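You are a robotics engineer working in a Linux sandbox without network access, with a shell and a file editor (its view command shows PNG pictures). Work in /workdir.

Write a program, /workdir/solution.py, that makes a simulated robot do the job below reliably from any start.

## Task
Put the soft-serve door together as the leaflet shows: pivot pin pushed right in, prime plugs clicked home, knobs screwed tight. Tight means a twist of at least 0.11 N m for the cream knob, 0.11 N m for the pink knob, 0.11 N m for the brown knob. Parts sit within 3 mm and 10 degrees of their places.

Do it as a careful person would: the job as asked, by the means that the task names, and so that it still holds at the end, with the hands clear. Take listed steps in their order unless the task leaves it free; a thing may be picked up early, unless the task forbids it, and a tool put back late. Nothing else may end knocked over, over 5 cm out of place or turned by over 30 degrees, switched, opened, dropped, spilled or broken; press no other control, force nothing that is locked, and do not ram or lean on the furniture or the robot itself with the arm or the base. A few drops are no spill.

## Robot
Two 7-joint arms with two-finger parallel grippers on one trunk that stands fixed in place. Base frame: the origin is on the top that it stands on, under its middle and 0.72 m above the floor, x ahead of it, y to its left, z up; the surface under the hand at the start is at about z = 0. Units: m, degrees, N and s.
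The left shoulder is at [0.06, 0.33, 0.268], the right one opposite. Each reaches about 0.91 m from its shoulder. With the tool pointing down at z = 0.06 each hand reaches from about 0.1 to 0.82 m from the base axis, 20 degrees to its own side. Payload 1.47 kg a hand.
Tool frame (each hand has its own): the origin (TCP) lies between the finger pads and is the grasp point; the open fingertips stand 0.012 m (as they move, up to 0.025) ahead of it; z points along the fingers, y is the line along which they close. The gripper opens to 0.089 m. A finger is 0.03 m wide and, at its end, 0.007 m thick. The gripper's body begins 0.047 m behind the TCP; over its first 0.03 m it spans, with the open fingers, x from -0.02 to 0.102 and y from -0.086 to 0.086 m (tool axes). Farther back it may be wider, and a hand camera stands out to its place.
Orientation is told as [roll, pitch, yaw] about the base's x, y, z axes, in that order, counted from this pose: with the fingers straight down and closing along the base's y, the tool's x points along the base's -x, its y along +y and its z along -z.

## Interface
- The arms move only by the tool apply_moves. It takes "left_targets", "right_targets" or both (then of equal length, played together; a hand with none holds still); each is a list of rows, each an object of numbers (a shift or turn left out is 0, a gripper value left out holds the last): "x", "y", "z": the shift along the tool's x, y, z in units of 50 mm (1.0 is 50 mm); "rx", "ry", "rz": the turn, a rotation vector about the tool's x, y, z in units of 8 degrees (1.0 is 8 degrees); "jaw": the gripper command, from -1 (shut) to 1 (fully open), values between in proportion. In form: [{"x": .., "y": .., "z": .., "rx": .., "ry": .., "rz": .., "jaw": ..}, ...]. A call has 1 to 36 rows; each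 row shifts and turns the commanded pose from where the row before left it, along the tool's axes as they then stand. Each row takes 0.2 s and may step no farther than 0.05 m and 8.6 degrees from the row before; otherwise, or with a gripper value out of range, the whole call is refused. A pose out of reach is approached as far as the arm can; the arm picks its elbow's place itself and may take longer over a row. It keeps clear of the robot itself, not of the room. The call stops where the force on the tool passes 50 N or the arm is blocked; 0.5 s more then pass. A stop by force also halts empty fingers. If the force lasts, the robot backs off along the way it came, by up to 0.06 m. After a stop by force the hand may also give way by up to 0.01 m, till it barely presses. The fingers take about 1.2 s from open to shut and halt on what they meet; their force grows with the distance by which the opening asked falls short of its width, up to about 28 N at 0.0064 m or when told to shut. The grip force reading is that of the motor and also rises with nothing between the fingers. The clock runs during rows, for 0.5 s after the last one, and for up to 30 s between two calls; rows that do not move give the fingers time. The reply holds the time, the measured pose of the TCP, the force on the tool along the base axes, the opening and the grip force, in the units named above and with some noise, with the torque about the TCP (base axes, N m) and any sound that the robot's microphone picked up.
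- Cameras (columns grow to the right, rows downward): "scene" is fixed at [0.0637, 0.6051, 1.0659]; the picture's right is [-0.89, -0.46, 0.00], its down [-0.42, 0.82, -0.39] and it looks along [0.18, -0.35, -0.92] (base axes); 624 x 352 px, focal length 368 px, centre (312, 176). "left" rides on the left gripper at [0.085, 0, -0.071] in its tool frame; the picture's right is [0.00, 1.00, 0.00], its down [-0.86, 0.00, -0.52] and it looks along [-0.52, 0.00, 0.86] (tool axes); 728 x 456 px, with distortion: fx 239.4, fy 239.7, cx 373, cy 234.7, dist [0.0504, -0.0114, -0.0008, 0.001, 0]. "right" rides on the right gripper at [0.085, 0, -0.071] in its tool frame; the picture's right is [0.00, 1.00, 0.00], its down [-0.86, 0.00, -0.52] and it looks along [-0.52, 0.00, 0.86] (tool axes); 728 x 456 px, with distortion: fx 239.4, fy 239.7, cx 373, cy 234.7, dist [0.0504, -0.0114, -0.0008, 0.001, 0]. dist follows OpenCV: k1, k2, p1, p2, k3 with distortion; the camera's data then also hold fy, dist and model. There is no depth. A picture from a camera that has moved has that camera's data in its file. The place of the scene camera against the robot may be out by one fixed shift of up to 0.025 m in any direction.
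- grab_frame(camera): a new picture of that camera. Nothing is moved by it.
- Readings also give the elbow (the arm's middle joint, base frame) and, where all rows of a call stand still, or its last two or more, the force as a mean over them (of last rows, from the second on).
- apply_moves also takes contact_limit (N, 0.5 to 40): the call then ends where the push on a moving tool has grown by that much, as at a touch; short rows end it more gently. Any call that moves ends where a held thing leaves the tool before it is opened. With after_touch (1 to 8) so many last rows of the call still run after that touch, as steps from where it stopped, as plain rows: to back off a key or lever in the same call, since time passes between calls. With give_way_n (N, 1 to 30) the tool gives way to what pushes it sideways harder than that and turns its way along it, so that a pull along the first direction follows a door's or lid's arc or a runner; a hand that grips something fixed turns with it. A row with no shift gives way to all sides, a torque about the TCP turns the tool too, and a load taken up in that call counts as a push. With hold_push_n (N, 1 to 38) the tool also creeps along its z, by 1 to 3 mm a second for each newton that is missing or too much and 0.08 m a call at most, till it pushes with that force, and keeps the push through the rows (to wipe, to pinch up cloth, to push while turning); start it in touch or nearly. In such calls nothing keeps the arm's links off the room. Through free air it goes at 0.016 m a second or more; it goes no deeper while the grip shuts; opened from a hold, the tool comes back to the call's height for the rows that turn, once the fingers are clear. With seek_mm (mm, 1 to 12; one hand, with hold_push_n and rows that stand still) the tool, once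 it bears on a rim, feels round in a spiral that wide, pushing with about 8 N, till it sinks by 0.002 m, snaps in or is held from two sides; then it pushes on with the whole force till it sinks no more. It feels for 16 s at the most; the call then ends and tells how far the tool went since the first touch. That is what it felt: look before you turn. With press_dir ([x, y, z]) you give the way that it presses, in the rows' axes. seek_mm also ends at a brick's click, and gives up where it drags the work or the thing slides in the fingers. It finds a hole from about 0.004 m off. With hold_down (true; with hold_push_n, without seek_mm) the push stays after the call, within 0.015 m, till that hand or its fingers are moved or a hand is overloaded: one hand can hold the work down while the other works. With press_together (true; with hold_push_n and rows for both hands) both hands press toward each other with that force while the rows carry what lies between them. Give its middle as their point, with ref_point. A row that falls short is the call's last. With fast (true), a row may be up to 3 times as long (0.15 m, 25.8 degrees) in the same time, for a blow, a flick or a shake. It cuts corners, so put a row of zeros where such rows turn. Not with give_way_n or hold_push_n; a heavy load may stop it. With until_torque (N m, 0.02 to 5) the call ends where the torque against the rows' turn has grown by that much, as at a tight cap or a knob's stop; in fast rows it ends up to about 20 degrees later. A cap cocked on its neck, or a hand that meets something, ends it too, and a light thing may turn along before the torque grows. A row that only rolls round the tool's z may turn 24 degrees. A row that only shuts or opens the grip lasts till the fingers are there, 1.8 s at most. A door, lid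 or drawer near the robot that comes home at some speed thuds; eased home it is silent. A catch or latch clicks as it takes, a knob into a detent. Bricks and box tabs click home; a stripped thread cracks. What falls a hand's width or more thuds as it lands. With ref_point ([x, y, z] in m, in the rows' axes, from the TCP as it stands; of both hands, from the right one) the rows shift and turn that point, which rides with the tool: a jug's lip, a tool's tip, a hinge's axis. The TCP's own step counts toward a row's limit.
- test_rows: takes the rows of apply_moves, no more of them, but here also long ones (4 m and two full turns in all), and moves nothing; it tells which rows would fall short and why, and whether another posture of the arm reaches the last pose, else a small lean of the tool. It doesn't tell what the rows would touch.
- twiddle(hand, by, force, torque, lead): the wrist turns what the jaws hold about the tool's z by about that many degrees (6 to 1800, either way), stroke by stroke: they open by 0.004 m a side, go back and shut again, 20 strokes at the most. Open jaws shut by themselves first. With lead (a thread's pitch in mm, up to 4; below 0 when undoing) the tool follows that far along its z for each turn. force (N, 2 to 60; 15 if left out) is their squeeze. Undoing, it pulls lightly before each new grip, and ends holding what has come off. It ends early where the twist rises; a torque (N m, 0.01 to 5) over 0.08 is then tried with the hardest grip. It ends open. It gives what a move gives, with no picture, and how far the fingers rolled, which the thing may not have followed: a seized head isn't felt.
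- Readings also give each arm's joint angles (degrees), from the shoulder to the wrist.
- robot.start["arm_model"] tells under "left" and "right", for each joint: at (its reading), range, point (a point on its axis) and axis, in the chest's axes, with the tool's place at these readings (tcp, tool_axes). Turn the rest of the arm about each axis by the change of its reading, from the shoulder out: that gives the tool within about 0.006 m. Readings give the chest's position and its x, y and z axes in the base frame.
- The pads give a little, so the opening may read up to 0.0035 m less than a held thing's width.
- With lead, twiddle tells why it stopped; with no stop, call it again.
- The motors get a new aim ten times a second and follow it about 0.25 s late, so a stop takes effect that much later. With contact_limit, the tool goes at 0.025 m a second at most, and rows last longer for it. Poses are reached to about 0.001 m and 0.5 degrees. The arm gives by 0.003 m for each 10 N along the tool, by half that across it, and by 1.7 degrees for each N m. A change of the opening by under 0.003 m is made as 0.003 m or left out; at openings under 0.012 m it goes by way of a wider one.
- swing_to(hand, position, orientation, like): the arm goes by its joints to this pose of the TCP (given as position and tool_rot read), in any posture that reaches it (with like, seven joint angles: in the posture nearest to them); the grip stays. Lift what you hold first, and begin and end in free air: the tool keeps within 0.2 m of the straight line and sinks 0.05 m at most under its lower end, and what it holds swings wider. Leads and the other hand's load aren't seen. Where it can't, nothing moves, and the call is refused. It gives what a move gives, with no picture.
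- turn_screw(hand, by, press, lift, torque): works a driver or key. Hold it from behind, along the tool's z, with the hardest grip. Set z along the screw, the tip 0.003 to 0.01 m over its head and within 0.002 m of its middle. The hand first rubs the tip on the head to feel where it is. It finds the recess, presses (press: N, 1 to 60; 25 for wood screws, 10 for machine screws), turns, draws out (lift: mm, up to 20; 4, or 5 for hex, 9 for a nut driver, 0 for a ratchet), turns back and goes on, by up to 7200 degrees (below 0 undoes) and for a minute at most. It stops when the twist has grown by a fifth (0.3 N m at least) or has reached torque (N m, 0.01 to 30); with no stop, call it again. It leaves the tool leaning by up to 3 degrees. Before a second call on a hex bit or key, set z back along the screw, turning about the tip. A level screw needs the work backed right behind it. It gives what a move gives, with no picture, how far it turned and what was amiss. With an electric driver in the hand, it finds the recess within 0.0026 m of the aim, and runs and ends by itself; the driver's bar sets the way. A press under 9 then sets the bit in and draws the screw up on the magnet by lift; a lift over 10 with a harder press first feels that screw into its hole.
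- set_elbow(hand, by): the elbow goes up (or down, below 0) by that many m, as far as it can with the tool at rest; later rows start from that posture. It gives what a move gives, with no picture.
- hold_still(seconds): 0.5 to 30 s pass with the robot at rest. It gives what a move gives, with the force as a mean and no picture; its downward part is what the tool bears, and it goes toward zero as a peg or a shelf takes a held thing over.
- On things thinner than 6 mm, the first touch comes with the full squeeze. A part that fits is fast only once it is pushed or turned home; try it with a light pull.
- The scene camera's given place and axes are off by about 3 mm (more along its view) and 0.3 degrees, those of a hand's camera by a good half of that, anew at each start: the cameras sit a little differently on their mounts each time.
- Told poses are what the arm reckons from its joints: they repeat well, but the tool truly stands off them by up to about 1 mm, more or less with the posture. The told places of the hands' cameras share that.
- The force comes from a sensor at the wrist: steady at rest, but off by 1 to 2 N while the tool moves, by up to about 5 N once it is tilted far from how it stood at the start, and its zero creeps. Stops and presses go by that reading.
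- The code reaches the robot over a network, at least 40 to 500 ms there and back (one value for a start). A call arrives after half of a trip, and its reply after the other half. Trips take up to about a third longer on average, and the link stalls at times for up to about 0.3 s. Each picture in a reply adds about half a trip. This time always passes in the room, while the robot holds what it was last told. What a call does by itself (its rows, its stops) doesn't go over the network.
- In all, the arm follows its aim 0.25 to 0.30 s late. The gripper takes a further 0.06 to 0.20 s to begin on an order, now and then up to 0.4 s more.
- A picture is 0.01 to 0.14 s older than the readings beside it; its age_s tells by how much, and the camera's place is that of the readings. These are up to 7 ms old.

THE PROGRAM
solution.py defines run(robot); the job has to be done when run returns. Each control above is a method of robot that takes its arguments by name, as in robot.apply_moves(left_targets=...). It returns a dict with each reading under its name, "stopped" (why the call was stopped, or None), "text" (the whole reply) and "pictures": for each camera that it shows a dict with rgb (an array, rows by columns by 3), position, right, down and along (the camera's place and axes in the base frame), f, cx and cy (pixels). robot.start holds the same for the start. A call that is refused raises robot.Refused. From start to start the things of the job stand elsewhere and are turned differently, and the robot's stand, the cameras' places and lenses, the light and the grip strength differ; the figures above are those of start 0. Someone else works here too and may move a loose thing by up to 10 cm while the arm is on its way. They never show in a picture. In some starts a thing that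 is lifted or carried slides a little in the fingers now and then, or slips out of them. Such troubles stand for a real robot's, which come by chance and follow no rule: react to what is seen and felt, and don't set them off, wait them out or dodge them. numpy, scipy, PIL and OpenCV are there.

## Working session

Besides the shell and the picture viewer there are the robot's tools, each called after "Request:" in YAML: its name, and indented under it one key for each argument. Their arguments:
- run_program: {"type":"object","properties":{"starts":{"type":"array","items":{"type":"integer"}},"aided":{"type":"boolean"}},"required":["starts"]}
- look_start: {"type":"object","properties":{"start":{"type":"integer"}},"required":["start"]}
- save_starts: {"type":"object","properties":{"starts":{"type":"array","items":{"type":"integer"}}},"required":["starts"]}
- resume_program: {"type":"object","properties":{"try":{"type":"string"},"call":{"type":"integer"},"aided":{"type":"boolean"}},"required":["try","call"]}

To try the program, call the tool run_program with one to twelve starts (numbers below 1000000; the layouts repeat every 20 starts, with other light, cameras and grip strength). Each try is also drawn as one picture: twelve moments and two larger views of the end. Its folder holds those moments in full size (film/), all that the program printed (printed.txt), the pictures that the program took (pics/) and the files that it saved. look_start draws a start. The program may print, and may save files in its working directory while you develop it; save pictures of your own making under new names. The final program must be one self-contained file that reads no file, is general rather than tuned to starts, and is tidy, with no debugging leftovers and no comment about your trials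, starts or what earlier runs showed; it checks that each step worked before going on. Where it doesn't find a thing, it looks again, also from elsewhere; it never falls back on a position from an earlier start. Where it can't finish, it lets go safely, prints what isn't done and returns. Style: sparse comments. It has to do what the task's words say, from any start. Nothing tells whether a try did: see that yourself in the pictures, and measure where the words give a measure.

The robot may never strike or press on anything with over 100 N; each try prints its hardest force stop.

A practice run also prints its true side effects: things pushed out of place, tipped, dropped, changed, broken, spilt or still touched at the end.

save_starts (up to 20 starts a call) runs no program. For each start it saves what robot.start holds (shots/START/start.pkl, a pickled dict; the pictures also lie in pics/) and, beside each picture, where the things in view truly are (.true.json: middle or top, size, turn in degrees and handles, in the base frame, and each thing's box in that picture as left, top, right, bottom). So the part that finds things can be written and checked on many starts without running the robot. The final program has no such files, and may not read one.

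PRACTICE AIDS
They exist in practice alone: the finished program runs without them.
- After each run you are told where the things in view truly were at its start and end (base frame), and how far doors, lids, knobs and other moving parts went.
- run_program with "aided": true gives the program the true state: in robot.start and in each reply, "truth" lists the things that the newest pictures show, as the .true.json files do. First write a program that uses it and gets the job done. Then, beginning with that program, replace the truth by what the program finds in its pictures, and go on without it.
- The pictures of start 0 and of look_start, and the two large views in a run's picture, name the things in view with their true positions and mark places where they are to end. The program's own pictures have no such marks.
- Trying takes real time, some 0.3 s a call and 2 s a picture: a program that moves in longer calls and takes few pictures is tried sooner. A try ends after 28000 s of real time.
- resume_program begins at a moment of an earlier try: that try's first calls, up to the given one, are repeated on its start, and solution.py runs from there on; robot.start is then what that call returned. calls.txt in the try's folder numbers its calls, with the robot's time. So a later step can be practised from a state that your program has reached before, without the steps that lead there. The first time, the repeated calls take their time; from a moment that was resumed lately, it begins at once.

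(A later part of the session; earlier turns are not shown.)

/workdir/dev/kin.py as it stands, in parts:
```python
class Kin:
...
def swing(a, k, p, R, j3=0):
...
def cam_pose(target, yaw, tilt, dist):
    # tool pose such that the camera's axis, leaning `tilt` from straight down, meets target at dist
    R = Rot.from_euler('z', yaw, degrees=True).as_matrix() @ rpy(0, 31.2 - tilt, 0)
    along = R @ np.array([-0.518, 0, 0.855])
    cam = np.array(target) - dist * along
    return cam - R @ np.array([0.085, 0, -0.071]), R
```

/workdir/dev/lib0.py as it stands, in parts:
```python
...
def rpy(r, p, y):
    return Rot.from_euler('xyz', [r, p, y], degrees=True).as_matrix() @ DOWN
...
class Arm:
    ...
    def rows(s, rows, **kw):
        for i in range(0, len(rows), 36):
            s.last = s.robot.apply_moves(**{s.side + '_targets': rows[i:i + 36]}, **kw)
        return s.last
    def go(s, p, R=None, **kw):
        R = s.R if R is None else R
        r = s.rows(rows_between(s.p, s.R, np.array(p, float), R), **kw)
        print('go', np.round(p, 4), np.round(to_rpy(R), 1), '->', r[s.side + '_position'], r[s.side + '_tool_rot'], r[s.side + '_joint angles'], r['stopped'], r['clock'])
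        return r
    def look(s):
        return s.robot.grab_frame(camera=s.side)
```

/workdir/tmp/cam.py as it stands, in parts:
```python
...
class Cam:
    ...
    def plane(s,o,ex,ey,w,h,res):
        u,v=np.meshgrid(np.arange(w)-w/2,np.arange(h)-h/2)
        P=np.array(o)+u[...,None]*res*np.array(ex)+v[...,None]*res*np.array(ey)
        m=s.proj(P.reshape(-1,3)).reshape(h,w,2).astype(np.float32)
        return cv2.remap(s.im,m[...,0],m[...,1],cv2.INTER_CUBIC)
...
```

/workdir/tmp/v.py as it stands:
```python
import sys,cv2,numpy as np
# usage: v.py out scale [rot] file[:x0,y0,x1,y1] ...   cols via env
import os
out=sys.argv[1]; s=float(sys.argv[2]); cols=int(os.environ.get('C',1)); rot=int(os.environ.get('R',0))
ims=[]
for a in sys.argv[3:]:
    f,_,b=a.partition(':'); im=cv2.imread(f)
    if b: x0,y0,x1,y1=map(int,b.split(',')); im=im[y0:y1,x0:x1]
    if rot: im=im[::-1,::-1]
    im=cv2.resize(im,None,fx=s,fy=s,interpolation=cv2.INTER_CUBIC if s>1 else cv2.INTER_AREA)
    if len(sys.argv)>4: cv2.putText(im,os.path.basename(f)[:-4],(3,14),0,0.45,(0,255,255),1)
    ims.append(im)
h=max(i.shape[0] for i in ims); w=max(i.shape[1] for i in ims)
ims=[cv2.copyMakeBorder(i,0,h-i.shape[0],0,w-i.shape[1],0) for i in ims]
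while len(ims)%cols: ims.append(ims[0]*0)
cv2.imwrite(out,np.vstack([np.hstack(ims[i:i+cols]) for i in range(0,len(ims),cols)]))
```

Request:
run_program:
  starts: [0]
  aided: true

```text
start 0: the program ran to its end; ended at 59 s after 68 calls; force stops 0; side effects: none; picture: runs/005_start0/film.png
truly, at the start (base frame, m): spout seal middle [0.327, 0.568, 0.021], turned -91.0 degrees; spout liner middle [0.169, 0.601, 0.052], turned -69.0 degrees; draw valve middle [0.117, 0.581, 0.048], turned -69.0 degrees; draw lever middle [0.22, 0.016, 0.042], turned -111.0 degrees; spout seal middle [0.326, 0.513, 0.021], turned -91.0 degrees; spout liner middle [0.189, 0.55, 0.052], turned -69.0 degrees; draw valve middle [0.137, 0.53, 0.048], turned -69.0 degrees; draw lever middle [0.2, -0.035, 0.042], turned -111.0 degrees; spout seal middle [0.325, 0.458, 0.021], turned -91.0 degrees; spout liner middle [0.208, 0.499, 0.052], turned -69.0 degrees; draw valve middle [0.157, 0.479, 0.048], turned -69.0 degrees; pivot pin middle [0.302, -0.077, 0.032], turned -7.0 degrees; cream knob middle [0.251, -0.055, 0.039], turned -111.0 degrees; pink knob middle [0.232, -0.106, 0.039], turned -111.0 degrees; brown knob middle [0.271, -0.003, 0.039], turned -111.0 degrees; prime plug middle [0.081, 0.538, 0.039], turned -69.0 degrees
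truly, at the end (base frame, m): spout seal middle [0.327, 0.568, 0.021], turned -91.0 degrees; spout liner middle [0.169, 0.601, 0.052], turned -69.0 degrees; draw valve middle [0.117, 0.581, 0.048], turned -69.0 degrees; draw lever middle [0.22, 0.016, 0.042], turned -111.0 degrees; spout seal middle [0.326, 0.513, 0.021], turned -91.0 degrees; spout liner middle [0.189, 0.55, 0.052], turned -69.0 degrees; draw valve middle [0.137, 0.53, 0.048], turned -69.0 degrees; draw lever middle [0.2, -0.035, 0.042], turned -111.0 degrees; spout seal middle [0.325, 0.458, 0.021], turned -91.0 degrees; spout liner middle [0.208, 0.499, 0.052], turned -69.0 degrees; draw valve middle [0.157, 0.479, 0.048], turned -69.0 degrees; draw lever middle [0.181, -0.087, 0.042], turned -111.0 degrees; pivot pin middle [0.302, -0.077, 0.032], turned -7.0 degrees; vanilla card middle [0.12, -0.047, 0.045], turned -111.0 degrees; chocolate card middle [0.149, 0.027, 0.045], turned -111.0 degrees; cream knob middle [0.251, -0.055, 0.039], turned -111.0 degrees
25 0.55 0.3 ] [0. 0. 0.] [-49. -37.   0. 138.   0.  80. 131.] -> [0.2501, 0.5506, 0.3] [-0.3, 0.1, 0.3] [-48.8, -37.0, -0.4, 137.5, -0.1, 79.7, 131.2] None 42.5
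swing [0.13 0.55 0.25] [0. 0. 0.] [-72. -51.   0. 153.   0.  78. 108.] -> [0.1298, 0.5498, 0.2496] [-0.2, 0.0, 0.2] [-72.3, -51.3, -0.1, 153.3, 0.0, 78.1, 107.8] None 43.9
test [0.081 0.538 0.05 ] [-0.  0.  0.] every row is in reach
test [0.1   0.487 0.05 ] [-0.  0.  0.] left hand would fall short: row 2 (row 2: joint 2, 4 at its end (1 is at the shoulder); short by 0.01 m and 0.0 degrees; another posture of the arm reaches the last pose)
test [0.157 0.479 0.08 ] [-0.  0.  0.] every row is in reach
test [0.02  0.495 0.05 ] [-0.  0.  0.] every row is in reach
swing [0.13 0.55 0.25] [  0.   0. -90.] [-72. -51.   0. 153.   0.  78.  18.] -> [0.1302, 0.5498, 0.2497] [-0.1, 0.0, -89.9] [-70.7, -51.4, -1.0, 153.4, -1.0, 78.0, 19.0] None 48.6
test [0.081 0.538 0.05 ] [ -0.   0. -90.] every row is in reach
test [0.1   0.487 0.05 ] [ -0.   0. -90.] left hand would fall short: row 2 (row 2: joint 2, 4 at its end (1 is at the shoulder); short by 0.01 m and 0.0 degrees; another posture of the arm reaches the last pose)
test [0.157 0.479 0.08 ] [ -0.   0. -90.] every row is in reach
test [0.02  0.495 0.05 ] [ -0.   0. -90.] every row is in reach
swing [0.13 0.55 0.25] [  0.   0. 180.] [-72. -51.   0. 153.   0.  78. -72.] -> [0.1304, 0.5501, 0.2501] [-0.2, 0.0, 179.9] [-70.6, -51.5, -1.2, 153.4, -1.0, 78.0, -71.2] None 53.1
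test [0.081 0.538 0.05 ] [ -0.   0. 180.] every row is in reach
test [0.1   0.487 0.05 ] [ -0.   0. 180.] left hand would fall short: row 2 (row 2: joint 2, 4 at its end (1 is at the shoulder); short by 0.015 m and 0.0 degrees; another posture of the arm reaches the last pose)
test [0.157 0.479 0.08 ] [ -0.   0. 180.] every row is in reach
test [0.02  0.495 0.05 ] [ -0.   0. 180.] every row is in reach
swing [0.13 0.55 0.25] [   0.    0. -135.] [-72. -51.   0. 153.   0.  78. -27.] -> [0.1304, 0.5502, 0.25] [-0.1, -0.1, -135.0] [-71.0, -51.4, -0.9, 153.3, -0.9, 78.0, -26.3] None 57.0
test [0.081 0.538 0.05 ] [  -0.   -0. -135.] every row is in reach
test [0.1   0.487 0.05 ] [  -0.   -0. -135.] left hand would fall short: row 2 (row 2: joint 2, 4 at its end (1 is at the shoulder); short by 0.014 m and 0.0 degrees; another posture of the arm reaches the last pose)
test [0.157 0.479 0.08 ] [  -0.   -0. -135.] every row is in reach
test [0.02  0.495 0.05 ] [  -0.   -0. -135.] every row is in reach
```

```bash
cd /workdir; cut -c1-330 runs/005_start0/printed.txt
```

```text
swing [ 0.35 -0.2   0.33] [0. 0. 0.] [  24.  -31.    0.  129.   -0.   82. -156.] -> [0.3501, -0.1988, 0.3303] [-0.1, 0.1, 0.1] [24.6, -31.2, -0.2, 128.8, -0.1, 82.5, -155.6] None 2.5
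swing [0.237 0.25  0.3  ] [  0.   0. 180.] [ 24. -59.   0. 148.   0.  91.  24.] -> [0.2365, 0.2498, 0.3] [-0.1, -0.2, -180.0] [25.1, -58.5, -0.4, 147.9, -0.4, 90.9, 25.0] None 5.7
test [0.237 0.295 0.125] [ -0.  -0. 180.] every row is in reach
test [0.2   0.295 0.16 ] [ -0.  -0. 180.] every row is in reach
test [0.237 0.352 0.13 ] [ -0.  -0. 180.] every row is in reach
test [0.2   0.295 0.22 ] [ -0.  -0. 180.] every row is in reach
swing [0.237 0.25  0.3  ] [  0.   0. 135.] [ 24. -59.   0. 148.   0.  91. -21.] -> [0.2366, 0.2501, 0.2999] [-0.1, -0.1, 134.8] [24.1, -58.7, 0.2, 148.0, 0.1, 90.8, -20.9] None 9.5
test [0.237 0.295 0.125] [ -0.  -0. 135.] every row is in reach
test [0.2   0.295 0.16 ] [ -0.  -0. 135.] every row is in reach
test [0.237 0.352 0.13 ] [ -0.  -0. 135.] every row is in reach
test [0.2   0.295 0.22 ] [ -0.  -0. 135.] every row is in reach
swing [0.237 0.25  0.3  ] [ 0.  0. 90.] [ 24. -59.   0. 148.   0.  91. -66.] -> [0.2366, 0.25, 0.2999] [0.0, -0.1, 90.0] [25.0, -58.8, -0.2, 148.1, -0.3, 90.8, -65.2] None 13.2
test [0.237 0.295 0.125] [ 0. -0. 90.] every row is in reach
test [0.2   0.295 0.16 ] [ 0. -0. 90.] left hand would fall short: row 2 (row 2: the arm would meet the robot's body; short by 0.066 m and 0.0 degrees; another posture of the arm reaches the last pose)
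test [0.237 0.352 0.13 ] [ 0. -0. 90.] every row is in reach
test [0.2   0.295 0.22 ] [ 0. -0. 90.] every row is in reach
swing [0.237 0.25  0.3  ] [  0.   0. -90.] [ 24. -59.   0. 148.   0.  91. 114.] -> [0.2366, 0.2502, 0.2995] [0.0, -0.1, -90.0] [20.6, -59.0, 2.1, 148.2, 1.8, 90.7, 111.7] None 19.5
test [0.237 0.295 0.125] [  0.  -0. -90.] every row is in reach
test [0.2   0.295 0.16 ] [  0.  -0. -90.] left hand would fall short: row 2 (row 2: the arm would meet the robot's body; short by 0.06 m and 0.0 degrees; another posture of the arm reaches the last pose)
test [0.237 0.352 0.13 ] [  0.  -0. -90.] every row is in reach
test [0.2   0.295 0.22 ] [  0.  -0. -90.] every row is in reach
swing [0.237 0.25  0.3  ] [   0.    0. -135.] [ 24. -59.   0. 148.   0.  91.  69.] -> [0.2367, 0.2501, 0.2998] [0.0, -0.2, -135.0] [25.1, -58.7, -0.6, 148.0, -0.3, 90.8, 69.8] None 23.2
test [0.237 0.295 0.125] [   0.   -0. -135.] every row is in reach
test [0.2   0.295 0.16 ] [   0.   -0. -135.] every row is in reach
test [0.237 0.352 0.13 ] [   0.   -0. -135.] every row is in reach
test [0.2   0.295 0.22 ] [   0.   -0. -135.] every row is in reach
swing [0.237 0.25  0.3  ] [ 0.  0. 30.] [  24.  -59.    0.  148.    0.   91. -126.] -> [0.2367, 0.2501, 0.3] [0.0, -0.1, 29.9] [23.5, -58.8, 0.5, 148.0, 0.4, 90.8, -126.3] None 29.9
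test [0.237 0.295 0.125] [ 0. -0. 30.] every row is in reach
test [0.2   0.295 0.16 ] [ 0. -0. 30.] every row is in reach
test [0.237 0.352 0.13 ] [ 0. -0. 30.] every row is in reach
test [0.2   0.295 0.22 ] [ 0. -0. 30.] every row is in reach
swing [0.237 0.25  0.3  ] [  0.   0. -45.] [ 24. -59.   0. 148.   0.  91. 159.] -> [0.2368, 0.2503, 0.2997] [0.1, 0.0, -45.0] [20.2, -58.9, 2.4, 148.1, 1.9, 90.8, 156.4] None 38.3
test [0.237 0.295 0.125] [  0.   0. -45.] every row is in reach
test [0.2   0.295 0.16 ] [  0.   0. -45.] left hand would fall short: row 2 (row 2: the arm would meet the robot's body; short by 0.075 m and 0.0 degrees; another posture of the arm reaches the last pose)
test [0.237 0.352 0.13 ] [  0.   0. -45.] every row is in reach
test [0.2   0.295 0.22 ] [  0.   0. -45.] left hand would fall short: row 2 (row 2: the arm would meet the robot's body; short by 0.015 m and 0.0 degrees; another posture of the arm reaches the last pose)
swing [0.25 0.55 0.3 ] [0. 0. 0.] [-49. -37.   0. 138.   0.  80. 131.] -> [0.2501, 0.5506, 0.3] [-0.3, 0.1, 0.3] [-48.8, -37.0, -0.4, 137.5, -0.1, 79.7, 131.2] None 42.5
swing [0.13 0.55 0.25] [0. 0. 0.] [-72. -51.   0. 153.   0.  78. 108.] -> [0.1298, 0.5498, 0.2496] [-0.2, 0.0, 0.2] [-72.3, -51.3, -0.1, 153.3, 0.0, 78.1, 107.8] None 43.9
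test [0.081 0.538 0.05 ] [-0.  0.  0.] every row is in reach
test [0.1   0.487 0.05 ] [-0.  0.  0.] left hand would fall short: row 2 (row 2: joint 2, 4 at its end (1 is at the shoulder); short by 0.01 m and 0.0 degrees; another posture of the arm reaches the last pose)
test [0.157 0.479 0.08 ] [-0.  0.  0.] every row is in reach
test [0.02  0.495 0.05 ] [-0.  0.  0.] every row is in reach
swing [0.13 0.55 0.25] [  0.   0. -90.] [-72. -51.   0. 153.   0.  78.  18.] -> [0.1302, 0.5498, 0.2497] [-0.1, 0.0, -89.9] [-70.7, -51.4, -1.0, 153.4, -1.0, 78.0, 19.0] None 48.6
test [0.081 0.538 0.05 ] [ -0.   0. -90.] every row is in reach
test [0.1   0.487 0.05 ] [ -0.   0. -90.] left hand would fall short: row 2 (row 2: joint 2, 4 at its end (1 is at the shoulder); short by 0.01 m and 0.0 degrees; another posture of the arm reaches the last pose)
test [0.157 0.479 0.08 ] [ -0.   0. -90.] every row is in reach
test [0.02  0.495 0.05 ] [ -0.   0. -90.] every row is in reach
swing [0.13 0.55 0.25] [  0.   0. 180.] [-72. -51.   0. 153.   0.  78. -72.] -> [0.1304, 0.5501, 0.2501] [-0.2, 0.0, 179.9] [-70.6, -51.5, -1.2, 153.4, -1.0, 78.0, -71.2] None 53.1
test [0.081 0.538 0.05 ] [ -0.   0. 180.] every row is in reach
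test [0.1   0.487 0.05 ] [ -0.   0. 180.] left hand would fall short: row 2 (row 2: joint 2, 4 at its end (1 is at the shoulder); short by 0.015 m and 0.0 degrees; another posture of the arm reaches the last pose)
test [0.157 0.479 0.08 ] [ -0.   0. 180.] every row is in reach
test [0.02  0.495 0.05 ] [ -0.   0. 180.] every row is in reach
swing [0.13 0.55 0.25] [   0.    0. -135.] [-72. -51.   0. 153.   0.  78. -27.] -> [0.1304, 0.5502, 0.25] [-0.1, -0.1, -135.0] [-71.0, -51.4, -0.9, 153.3, -0.9, 78.0, -26.3] None 57.0
test [0.081 0.538 0.05 ] [  -0.   -0. -135.] every row is in reach
test [0.1   0.487 0.05 ] [  -0.   -0. -135.] left hand would fall short: row 2 (row 2: joint 2, 4 at its end (1 is at the shoulder); short by 0.014 m and 0.0 degrees; another posture of the arm reaches the last pose)
test [0.157 0.479 0.08 ] [  -0.   -0. -135.] every row is in reach
test [0.02  0.495 0.05 ] [  -0.   -0. -135.] every row is in reach
```

```bash
cd /workdir; cat >> dev/lib0.py <<'E'
import builtins
_log = open('log.txt', 'w')
def print(*a, **k):
    builtins.print(*a, file=_log, **k); _log.flush()
E
cat > dev/e4.py <<'E'
def run(robot):
    a = Arm(robot, 'left'); k = Kin(robot, 'left')
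    b = Arm(robot, 'right'); kb = Kin(robot, 'right')
    def views(a, k, target, lst, zmin):
        for yaw, tilt, dist in lst:
            p, R = cam_pose(target, yaw, tilt, dist)
            while p[2] < zmin:
                dist += 0.005; p, R = cam_pose(target, yaw, tilt, dist)
            if swing(a, k, p, R) is not None:
                robot.hold_still(seconds=0.5); a.look()
    swing(b, kb, [0.25, -0.05, 0.3], rpy(0, 0, 0))
    views(b, kb, [0.21, -0.04, 0.04], [(y, t, 0.16) for y in (-21, 69, 159) for t in (5, 35, 55)] + [(-70, 50, 0.16), (-150, 50, .16), (115, 50, .16), (20, 50, .16)], 0.115)
    swing(b, kb, [0.25, -0.05, 0.3], rpy(0, 0, 90))
    views(b, kb, [0.21, 0.20, 0.13], [(90, 60, 0.15), (90, 75, 0.15), (60, 60, .15), (120, 60, .15)], 0.175)
    views(b, kb, [0.23, 0.25, 0.12], [(90, 30, 0.15), (0, 10, 0.15), (180, 5, 0.15), (180, 30, .15), (180, 55, .15)], 0.185)
    swing(b, kb, [0.25, 0.05, 0.3], rpy(0, 0, 180))
    swing(b, kb, [0.25, -0.15, 0.3], rpy(0, 0, 180))
    swing(a, k, [0.15, 0.55, 0.3], rpy(0, 0, 0))
    views(a, k, [0.14, 0.54, 0.06], [(21, 5, .16), (21, 35, .16), (-69, 5, .16), (-69, 35, .16), (-69, 55, .16), (-110, 50, .16), (-159, 5, .16), (-159, 35, .16), (-159, 55, .16)], 0.135)
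    swing(a, k, [0.3, 0.55, 0.25], rpy(0, 0, 180))
    views(a, k, [0.326, 0.513, 0.02], [(180, 5, .13), (180, 35, .13), (180, 60, .13), (-90, 5, .13), (-90, 35, .13), (-90, 60, .13), (-135, 60, .13)], 0.06)
    swing(a, k, [0.3, 0.5, 0.3], rpy(0, 0, -90))
    views(a, k, [0.23, 0.29, 0.12], [(-90, 55, 0.15), (-90, 30, 0.15), (-135, 45, .15), (180, 15, .14), (180, 40, .14)], 0.185)
E
cat dev/lib0.py dev/kin.py dev/e4.py > solution.py
```

```text
(no output)
```

Request:
run_program:
  starts: [0]
  aided: true

```text
start 0: the program ran to its end; ended at 193 s after 130 calls; force stops 0; side effects: none; picture: runs/006_start0/film.png
truly, at the start (base frame, m): spout seal middle [0.327, 0.568, 0.021], turned -91.0 degrees; spout liner middle [0.169, 0.601, 0.052], turned -69.0 degrees; draw valve middle [0.117, 0.581, 0.048], turned -69.0 degrees; draw lever middle [0.22, 0.016, 0.042], turned -111.0 degrees; spout seal middle [0.326, 0.513, 0.021], turned -91.0 degrees; spout liner middle [0.189, 0.55, 0.052], turned -69.0 degrees; draw valve middle [0.137, 0.53, 0.048], turned -69.0 degrees; draw lever middle [0.2, -0.035, 0.042], turned -111.0 degrees; spout seal middle [0.325, 0.458, 0.021], turned -91.0 degrees; spout liner middle [0.208, 0.499, 0.052], turned -69.0 degrees; draw valve middle [0.157, 0.479, 0.048], turned -69.0 degrees; pivot pin middle [0.302, -0.077, 0.032], turned -7.0 degrees; cream knob middle [0.251, -0.055, 0.039], turned -111.0 degrees; pink knob middle [0.232, -0.106, 0.039], turned -111.0 degrees; brown knob middle [0.271, -0.003, 0.039], turned -111.0 degrees; prime plug middle [0.081, 0.538, 0.039], turned -69.0 degrees
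truly, at the end (base frame, m): spout seal middle [0.327, 0.568, 0.021], turned -91.0 degrees; spout liner middle [0.169, 0.601, 0.052], turned -69.0 degrees; draw valve middle [0.117, 0.581, 0.048], turned -69.0 degrees; draw lever middle [0.22, 0.016, 0.042], turned -111.0 degrees; spout seal middle [0.326, 0.513, 0.021], turned -91.0 degrees; spout liner middle [0.189, 0.55, 0.052], turned -69.0 degrees; draw valve middle [0.137, 0.53, 0.048], turned -69.0 degrees; draw lever middle [0.2, -0.035, 0.042], turned -111.0 degrees; spout seal middle [0.325, 0.458, 0.021], turned -91.0 degrees; spout liner middle [0.208, 0.499, 0.052], turned -69.0 degrees; draw valve middle [0.157, 0.479, 0.048], turned -69.0 degrees; draw lever middle [0.181, -0.087, 0.042], turned -111.0 degrees; pivot pin middle [0.302, -0.077, 0.032], turned -7.0 degrees; vanilla card middle [0.12, -0.047, 0.045], turned -111.0 degrees; chocolate card middle [0.149, 0.027, 0.045], turned -111.0 degrees; cream knob middle [0.251, -0.055, 0.039], turned -111.0 degrees
```

```bash
cd /workdir; ls runs/006_start0/; grep -v "None [0-9.]*$" runs/006_start0/log.txt | cut -c1-250; ls runs/006_start0/pics/*.png | xargs -n1 basename | tr '\n' ' '
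```

```text
calls.txt
film
film.png
log.txt
pics
printed.txt
solution.py
REFUSED [ 0.194 -0.082  0.115] [  0. -24.  69.] [ 61. -47.   0. 183.   9.  20. 164.] it found no way there; nothing moved
REFUSED [0.2   0.25  0.188] [  0.  26. 180.] [ 85.  25.   0.  94. -30.  62. 100.] it found no way there; nothing moved
REFUSED [0.113 0.53  0.138] [   0.   26. -159.] [-102.  -68.    0.  182.   29.   65.  -93.] it found no way there; nothing moved
000_left.png 000_right.png 000_scene.png 004_right.png 008_right.png 012_right.png 016_right.png 019_right.png 024_right.png 028_right.png 031_right.png 035_right.png 039_right.png 043_right.png 047_right.png 052_right.png 056_right.png 060_right.png 064_right.png 068_right.png 072_right.png 077_right.png 080_right.png 088_left.png 091_left.png 095_left.png 098_left.png 102_left.png 105_left.png 110_left.png 113_left.png 118_left.png 121_left.png 125_left.png 128_left.png 132_left.png 135_left.png 138_left.png 143_left.png 146_left.png 150_left.png 153_left.png 156_left.png 
```

```bash
cd /workdir; P=runs/006_start0/pics; B=":90,0,650,300"; C=3 R=1 python3 tmp/v.py tmp/a.png 1 $(for i in 004 008 012 016 019 024 028 031 035 039 043 047; do echo $P/${i}_right.png$B; done);  C=3 R=1 python3 tmp/v.py tmp/b.png 1 $(for i in 052 056 060 064 068 072 077 080; do echo $P/${i}_right.png:90,30,650,370; done; for i in 143 146 150 156; do echo $P/${i}_left.png:90,30,650,370; done)
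```

```text
(no output)
```

View /workdir/tmp/a.png

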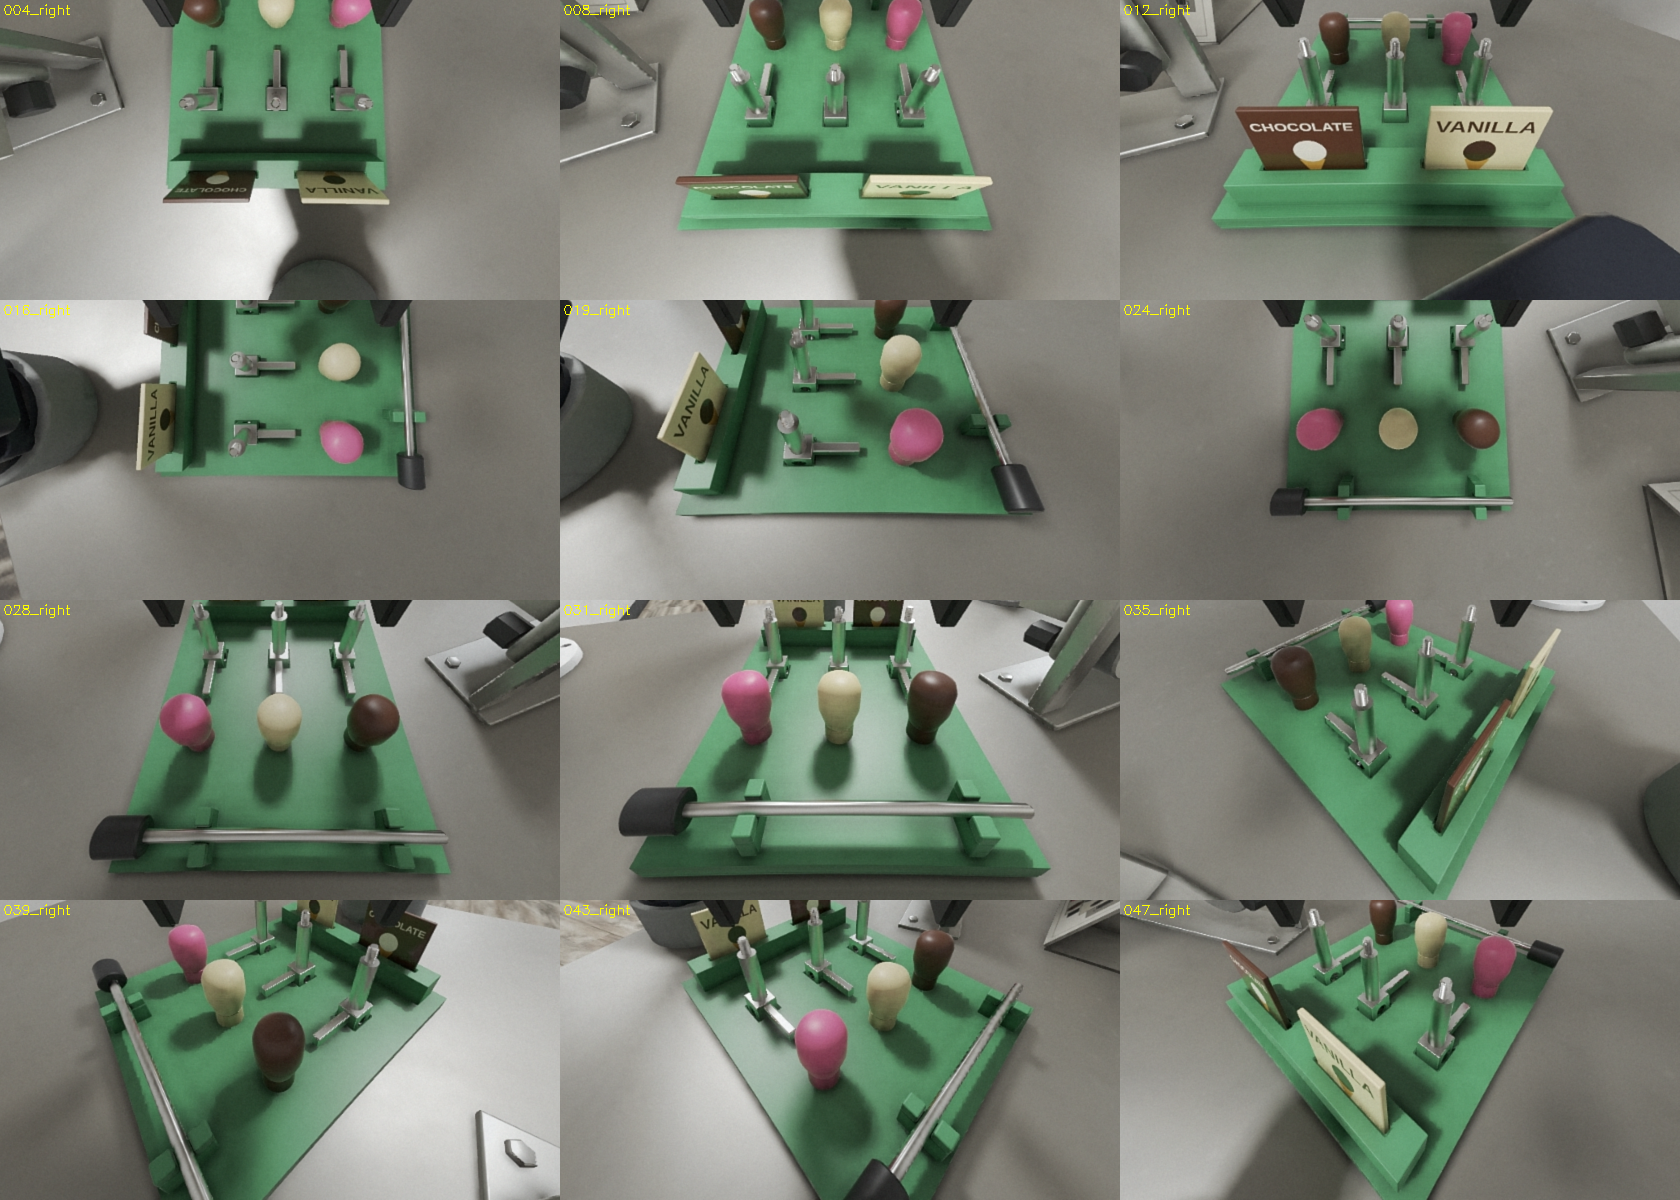

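View /workdir/tmp/b.png

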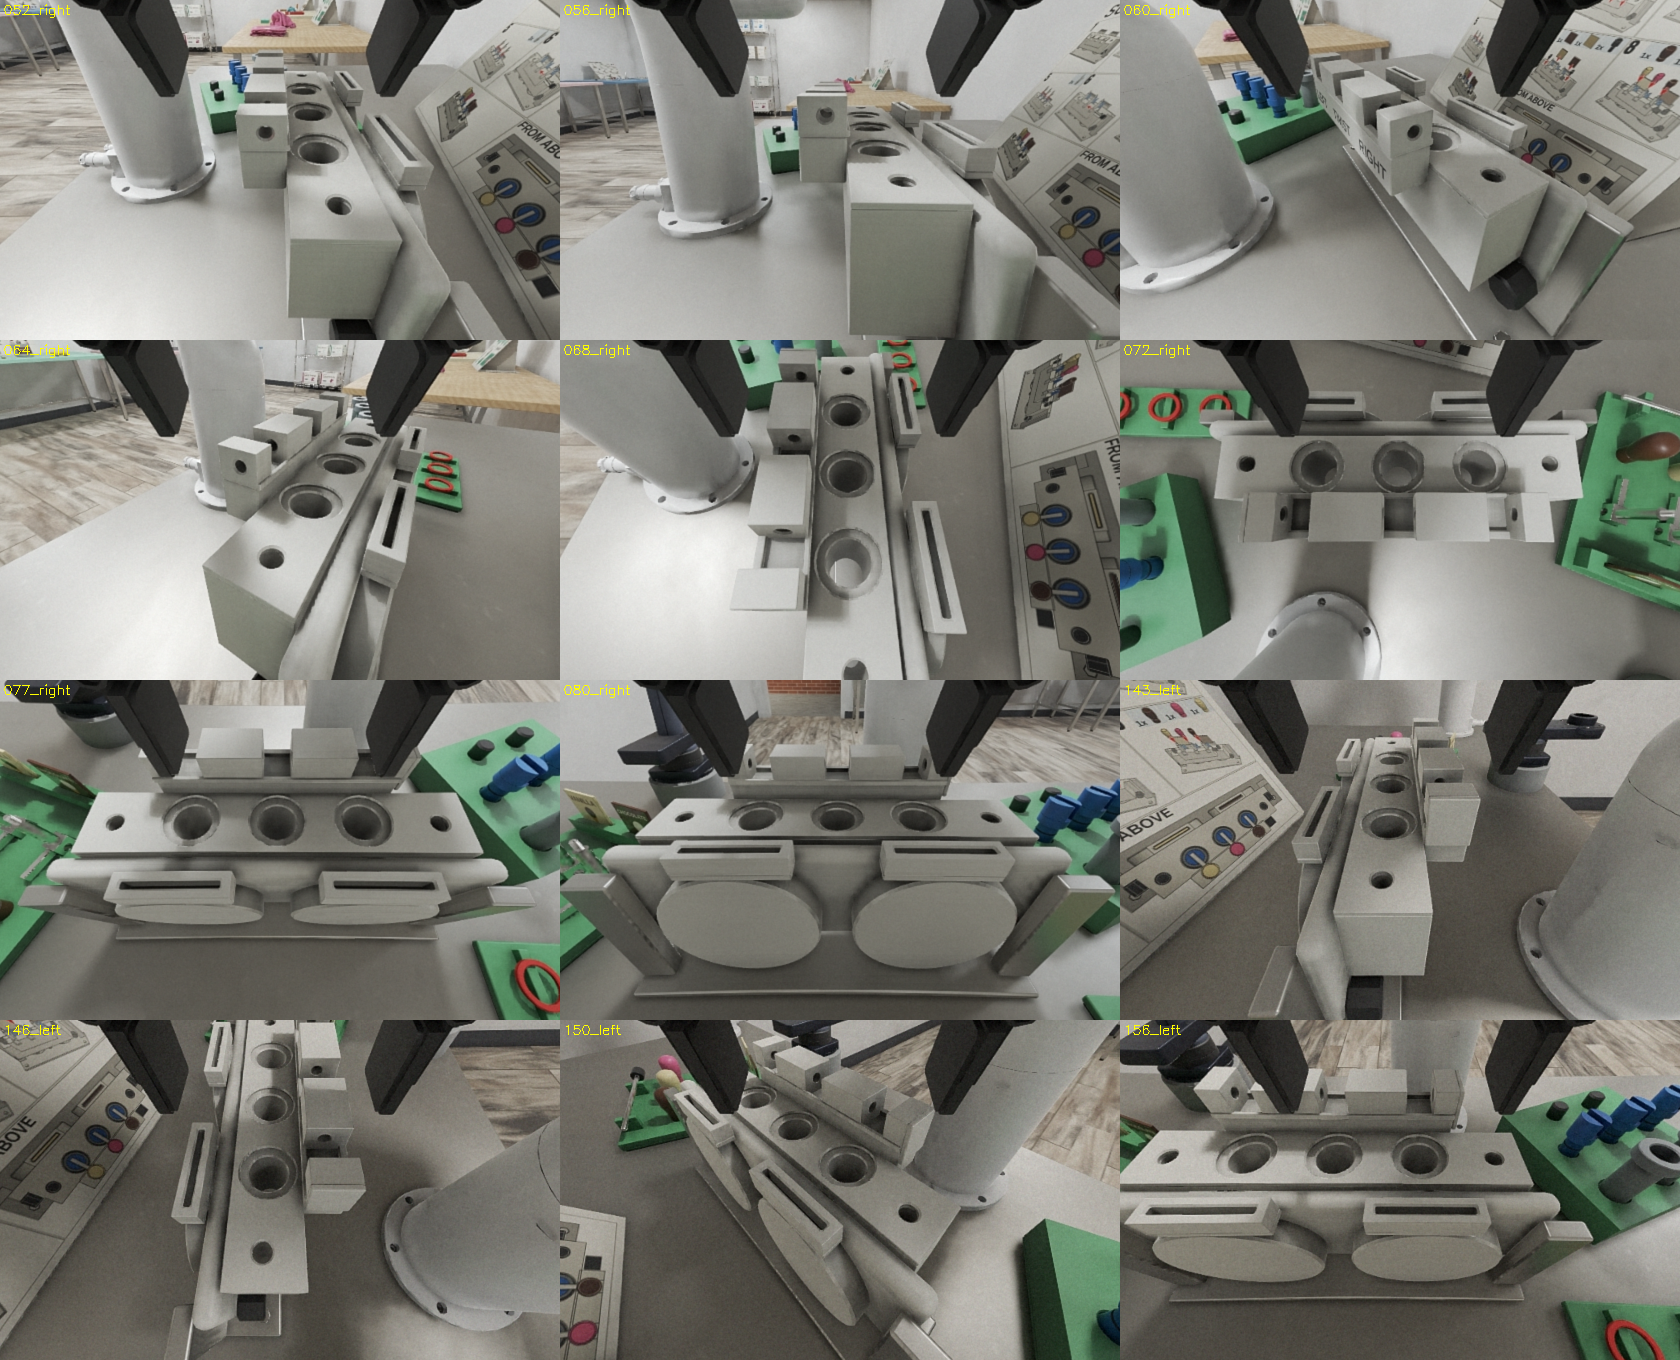

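```bash
cd /workdir; P=runs/006_start0/pics; B=":140,20,600,300"; C=4 R=1 python3 tmp/v.py tmp/a.png 0.95 $(for i in 088 091 095 098 102 105 110 113; do echo $P/${i}_left.png$B; done);  C=3 R=1 python3 tmp/v.py tmp/b.png 1.7 $(for i in 118 121 125 128 135 138; do echo $P/${i}_left.png:220,130,520,320; done)
```

```text
(no output)
```

View /workdir/tmp/a.png

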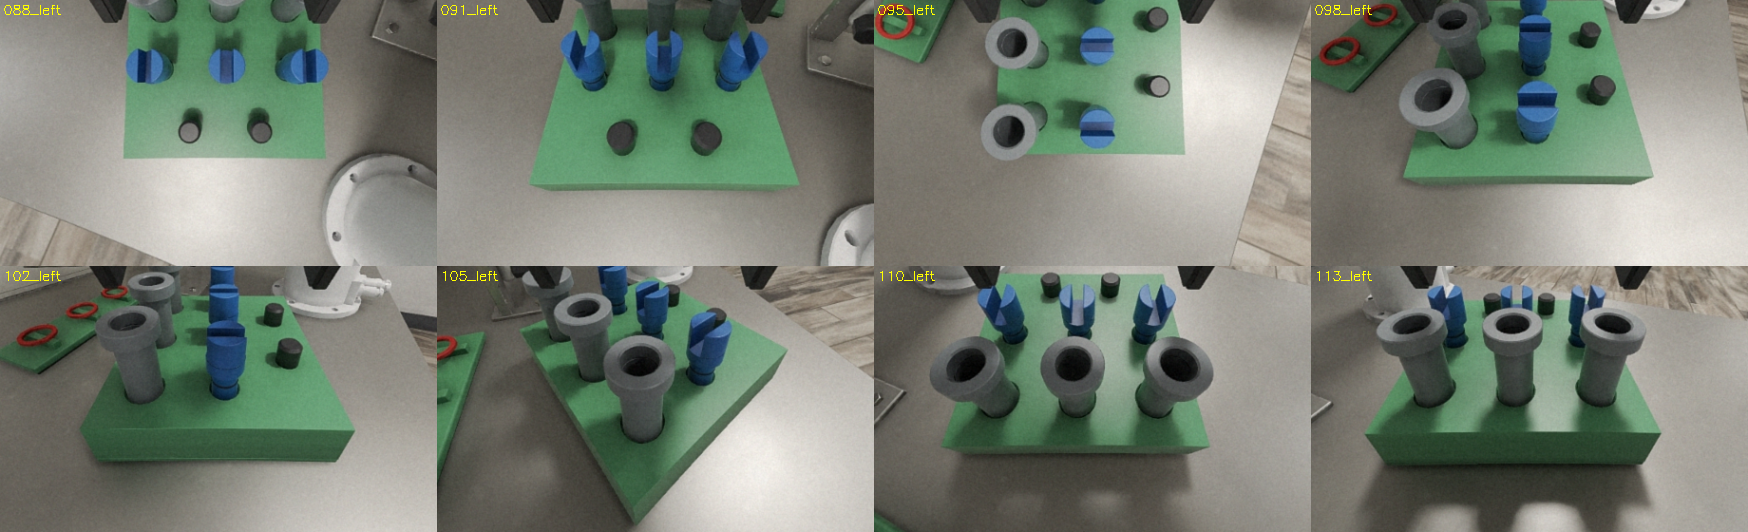

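View /workdir/tmp/b.png

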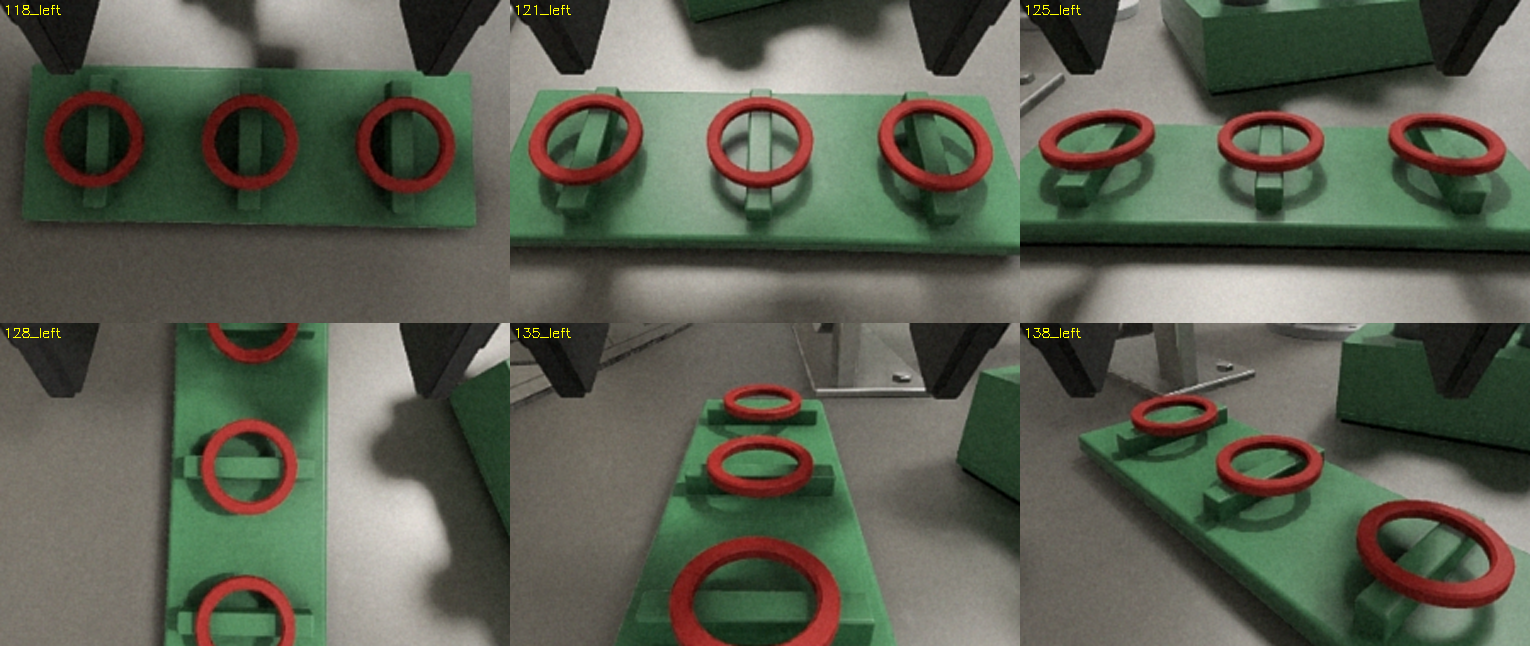

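```bash
cd /workdir; cat >> tmp/cam.py <<'E'
def grid(c,o,ex,ey,w,h,res,step=0.01):
    # ex: picture right, ey: picture up; labels in mm relative to o
    im=c.plane(o,ex,-np.array(ey,float),w,h,res); ov=im.copy()
    for k in range(-30,31):
        u=int(round(w/2+k*step/res)); v=int(round(h/2-k*step/res))
        if 0<=u<w: cv2.line(ov,(u,0),(u,h),(0,255,255) if k else (0,0,255),1); cv2.putText(im,str(int(round(k*step*1000))),(u-8,10),0,0.33,(0,0,255),1)
        if 0<=v<h: cv2.line(ov,(0,v),(w,v),(0,255,255) if k else (0,0,255),1); cv2.putText(im,str(int(round(k*step*1000))),(0,v+3),0,0.33,(0,0,255),1)
    return cv2.addWeighted(im,0.8,ov,0.2,0)
E
cat > tmp/t.py <<'E'
import sys; sys.path.insert(0,'tmp')
from cam import *
P='runs/006_start0/pics/'
C=lambda n:Cam(P+n)
a=grid(C('072_right'),[0.237,0.25,0.12],[0,-1,0],[1,0,0],1400,500,0.0002)
b=grid(C('077_right'),[0.237,0.25,0.12],[0,-1,0],[1,0,0],1400,500,0.0002)
c=grid(C('056_right'),[0.207,0.25-0.081,0.13],[1,0,0],[0,0,1],700,400,0.00015)
d=grid(C('052_right'),[0.207,0.25-0.081,0.13],[1,0,0],[0,0,1],700,400,0.00015)
cv2.imwrite('tmp/a.png',np.vstack([a,b,np.hstack([c,d])]))
E
python3 tmp/t.py
```

```text
(no output)
```

View /workdir/tmp/a.png

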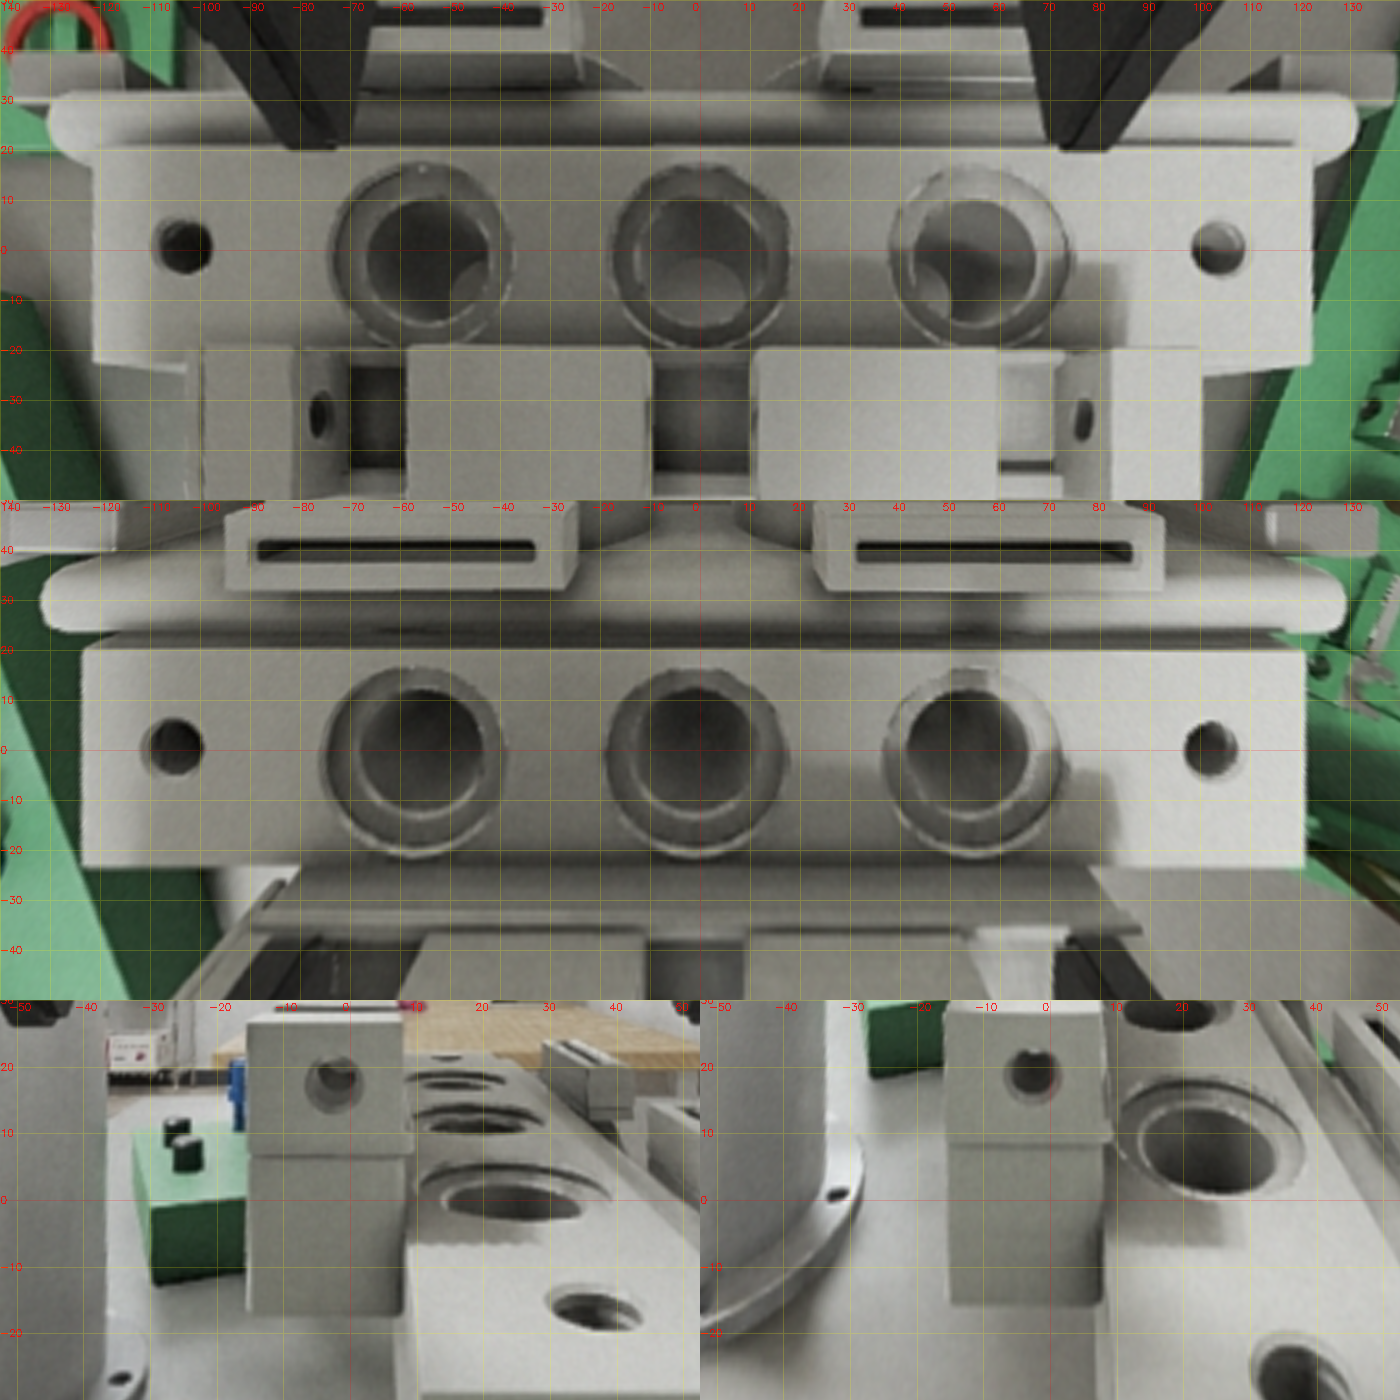

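```bash
cd /workdir
cat > dev/e5.py <<'E'
def run(robot):
    th = robot.start['truth']
    sg = 1 if np.mean([t['centre'][1] for t in th if t['name'] == 'spout seal']) > 0.3 else -1
    arms = {s: (Arm(robot, n), Kin(robot, n)) for s, n in ((1, 'left'), (-1, 'right'))}
    rec = {}
    def shot(a, name):
        r = robot.hold_still(seconds=0.5); a.last = r; g = a.look()
        rec[name] = dict(pic=g['pictures'][a.side], side=a.side, truth=g['truth'], **{k: r[a.side + '_' + k] for k in ('position', 'tool_rot', 'opening', 'joint angles')})
    for s in (-sg, sg):
        a, k = arms[s]
        swing(a, k, [0.32, 0.30 * s, 0.36], rpy(0, 0, 180)); shot(a, 'over%d' % (s * sg))
    a, k = arms[sg]
    for yaw in (180, 120, -120):
        swing(a, k, [0.24, 0.25 * sg, 0.23], rpy(0, 0, yaw)); shot(a, 'door%d' % yaw)
    for j in (0, -0.6, -1):
        a.rows([dict(jaw=j)]); shot(a, 'jaw%g' % j)
    a.rows([dict(jaw=1)])
    allt = {(t['name'], tuple(t['centre'])): t for r in rec.values() for t in r['truth']}
    allt.update({(t['name'], tuple(t['centre'])): t for t in th})
    for name in ('spout seal', 'draw valve', 'draw lever'):
        ts = [t for t in allt.values() if t['name'] == name]
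        c = np.mean([t['centre'] for t in ts], 0)
        yaw = ts[0]['yaw'] + 90 + 180
        swing(a, k, [a.p[0], a.p[1], 0.27], a.R)
        swing(a, k, [c[0], c[1], 0.27], rpy(0, 0, yaw))
        a.go([c[0], c[1], 0.16]); shot(a, name)
    pickle.dump(dict(rec=rec, truth=list(allt.values()), model=robot.start['arm_model']), open('rec.pkl', 'wb'))
E
cat dev/lib0.py dev/kin.py dev/e5.py > solution.py
```

```text
(no output)
```

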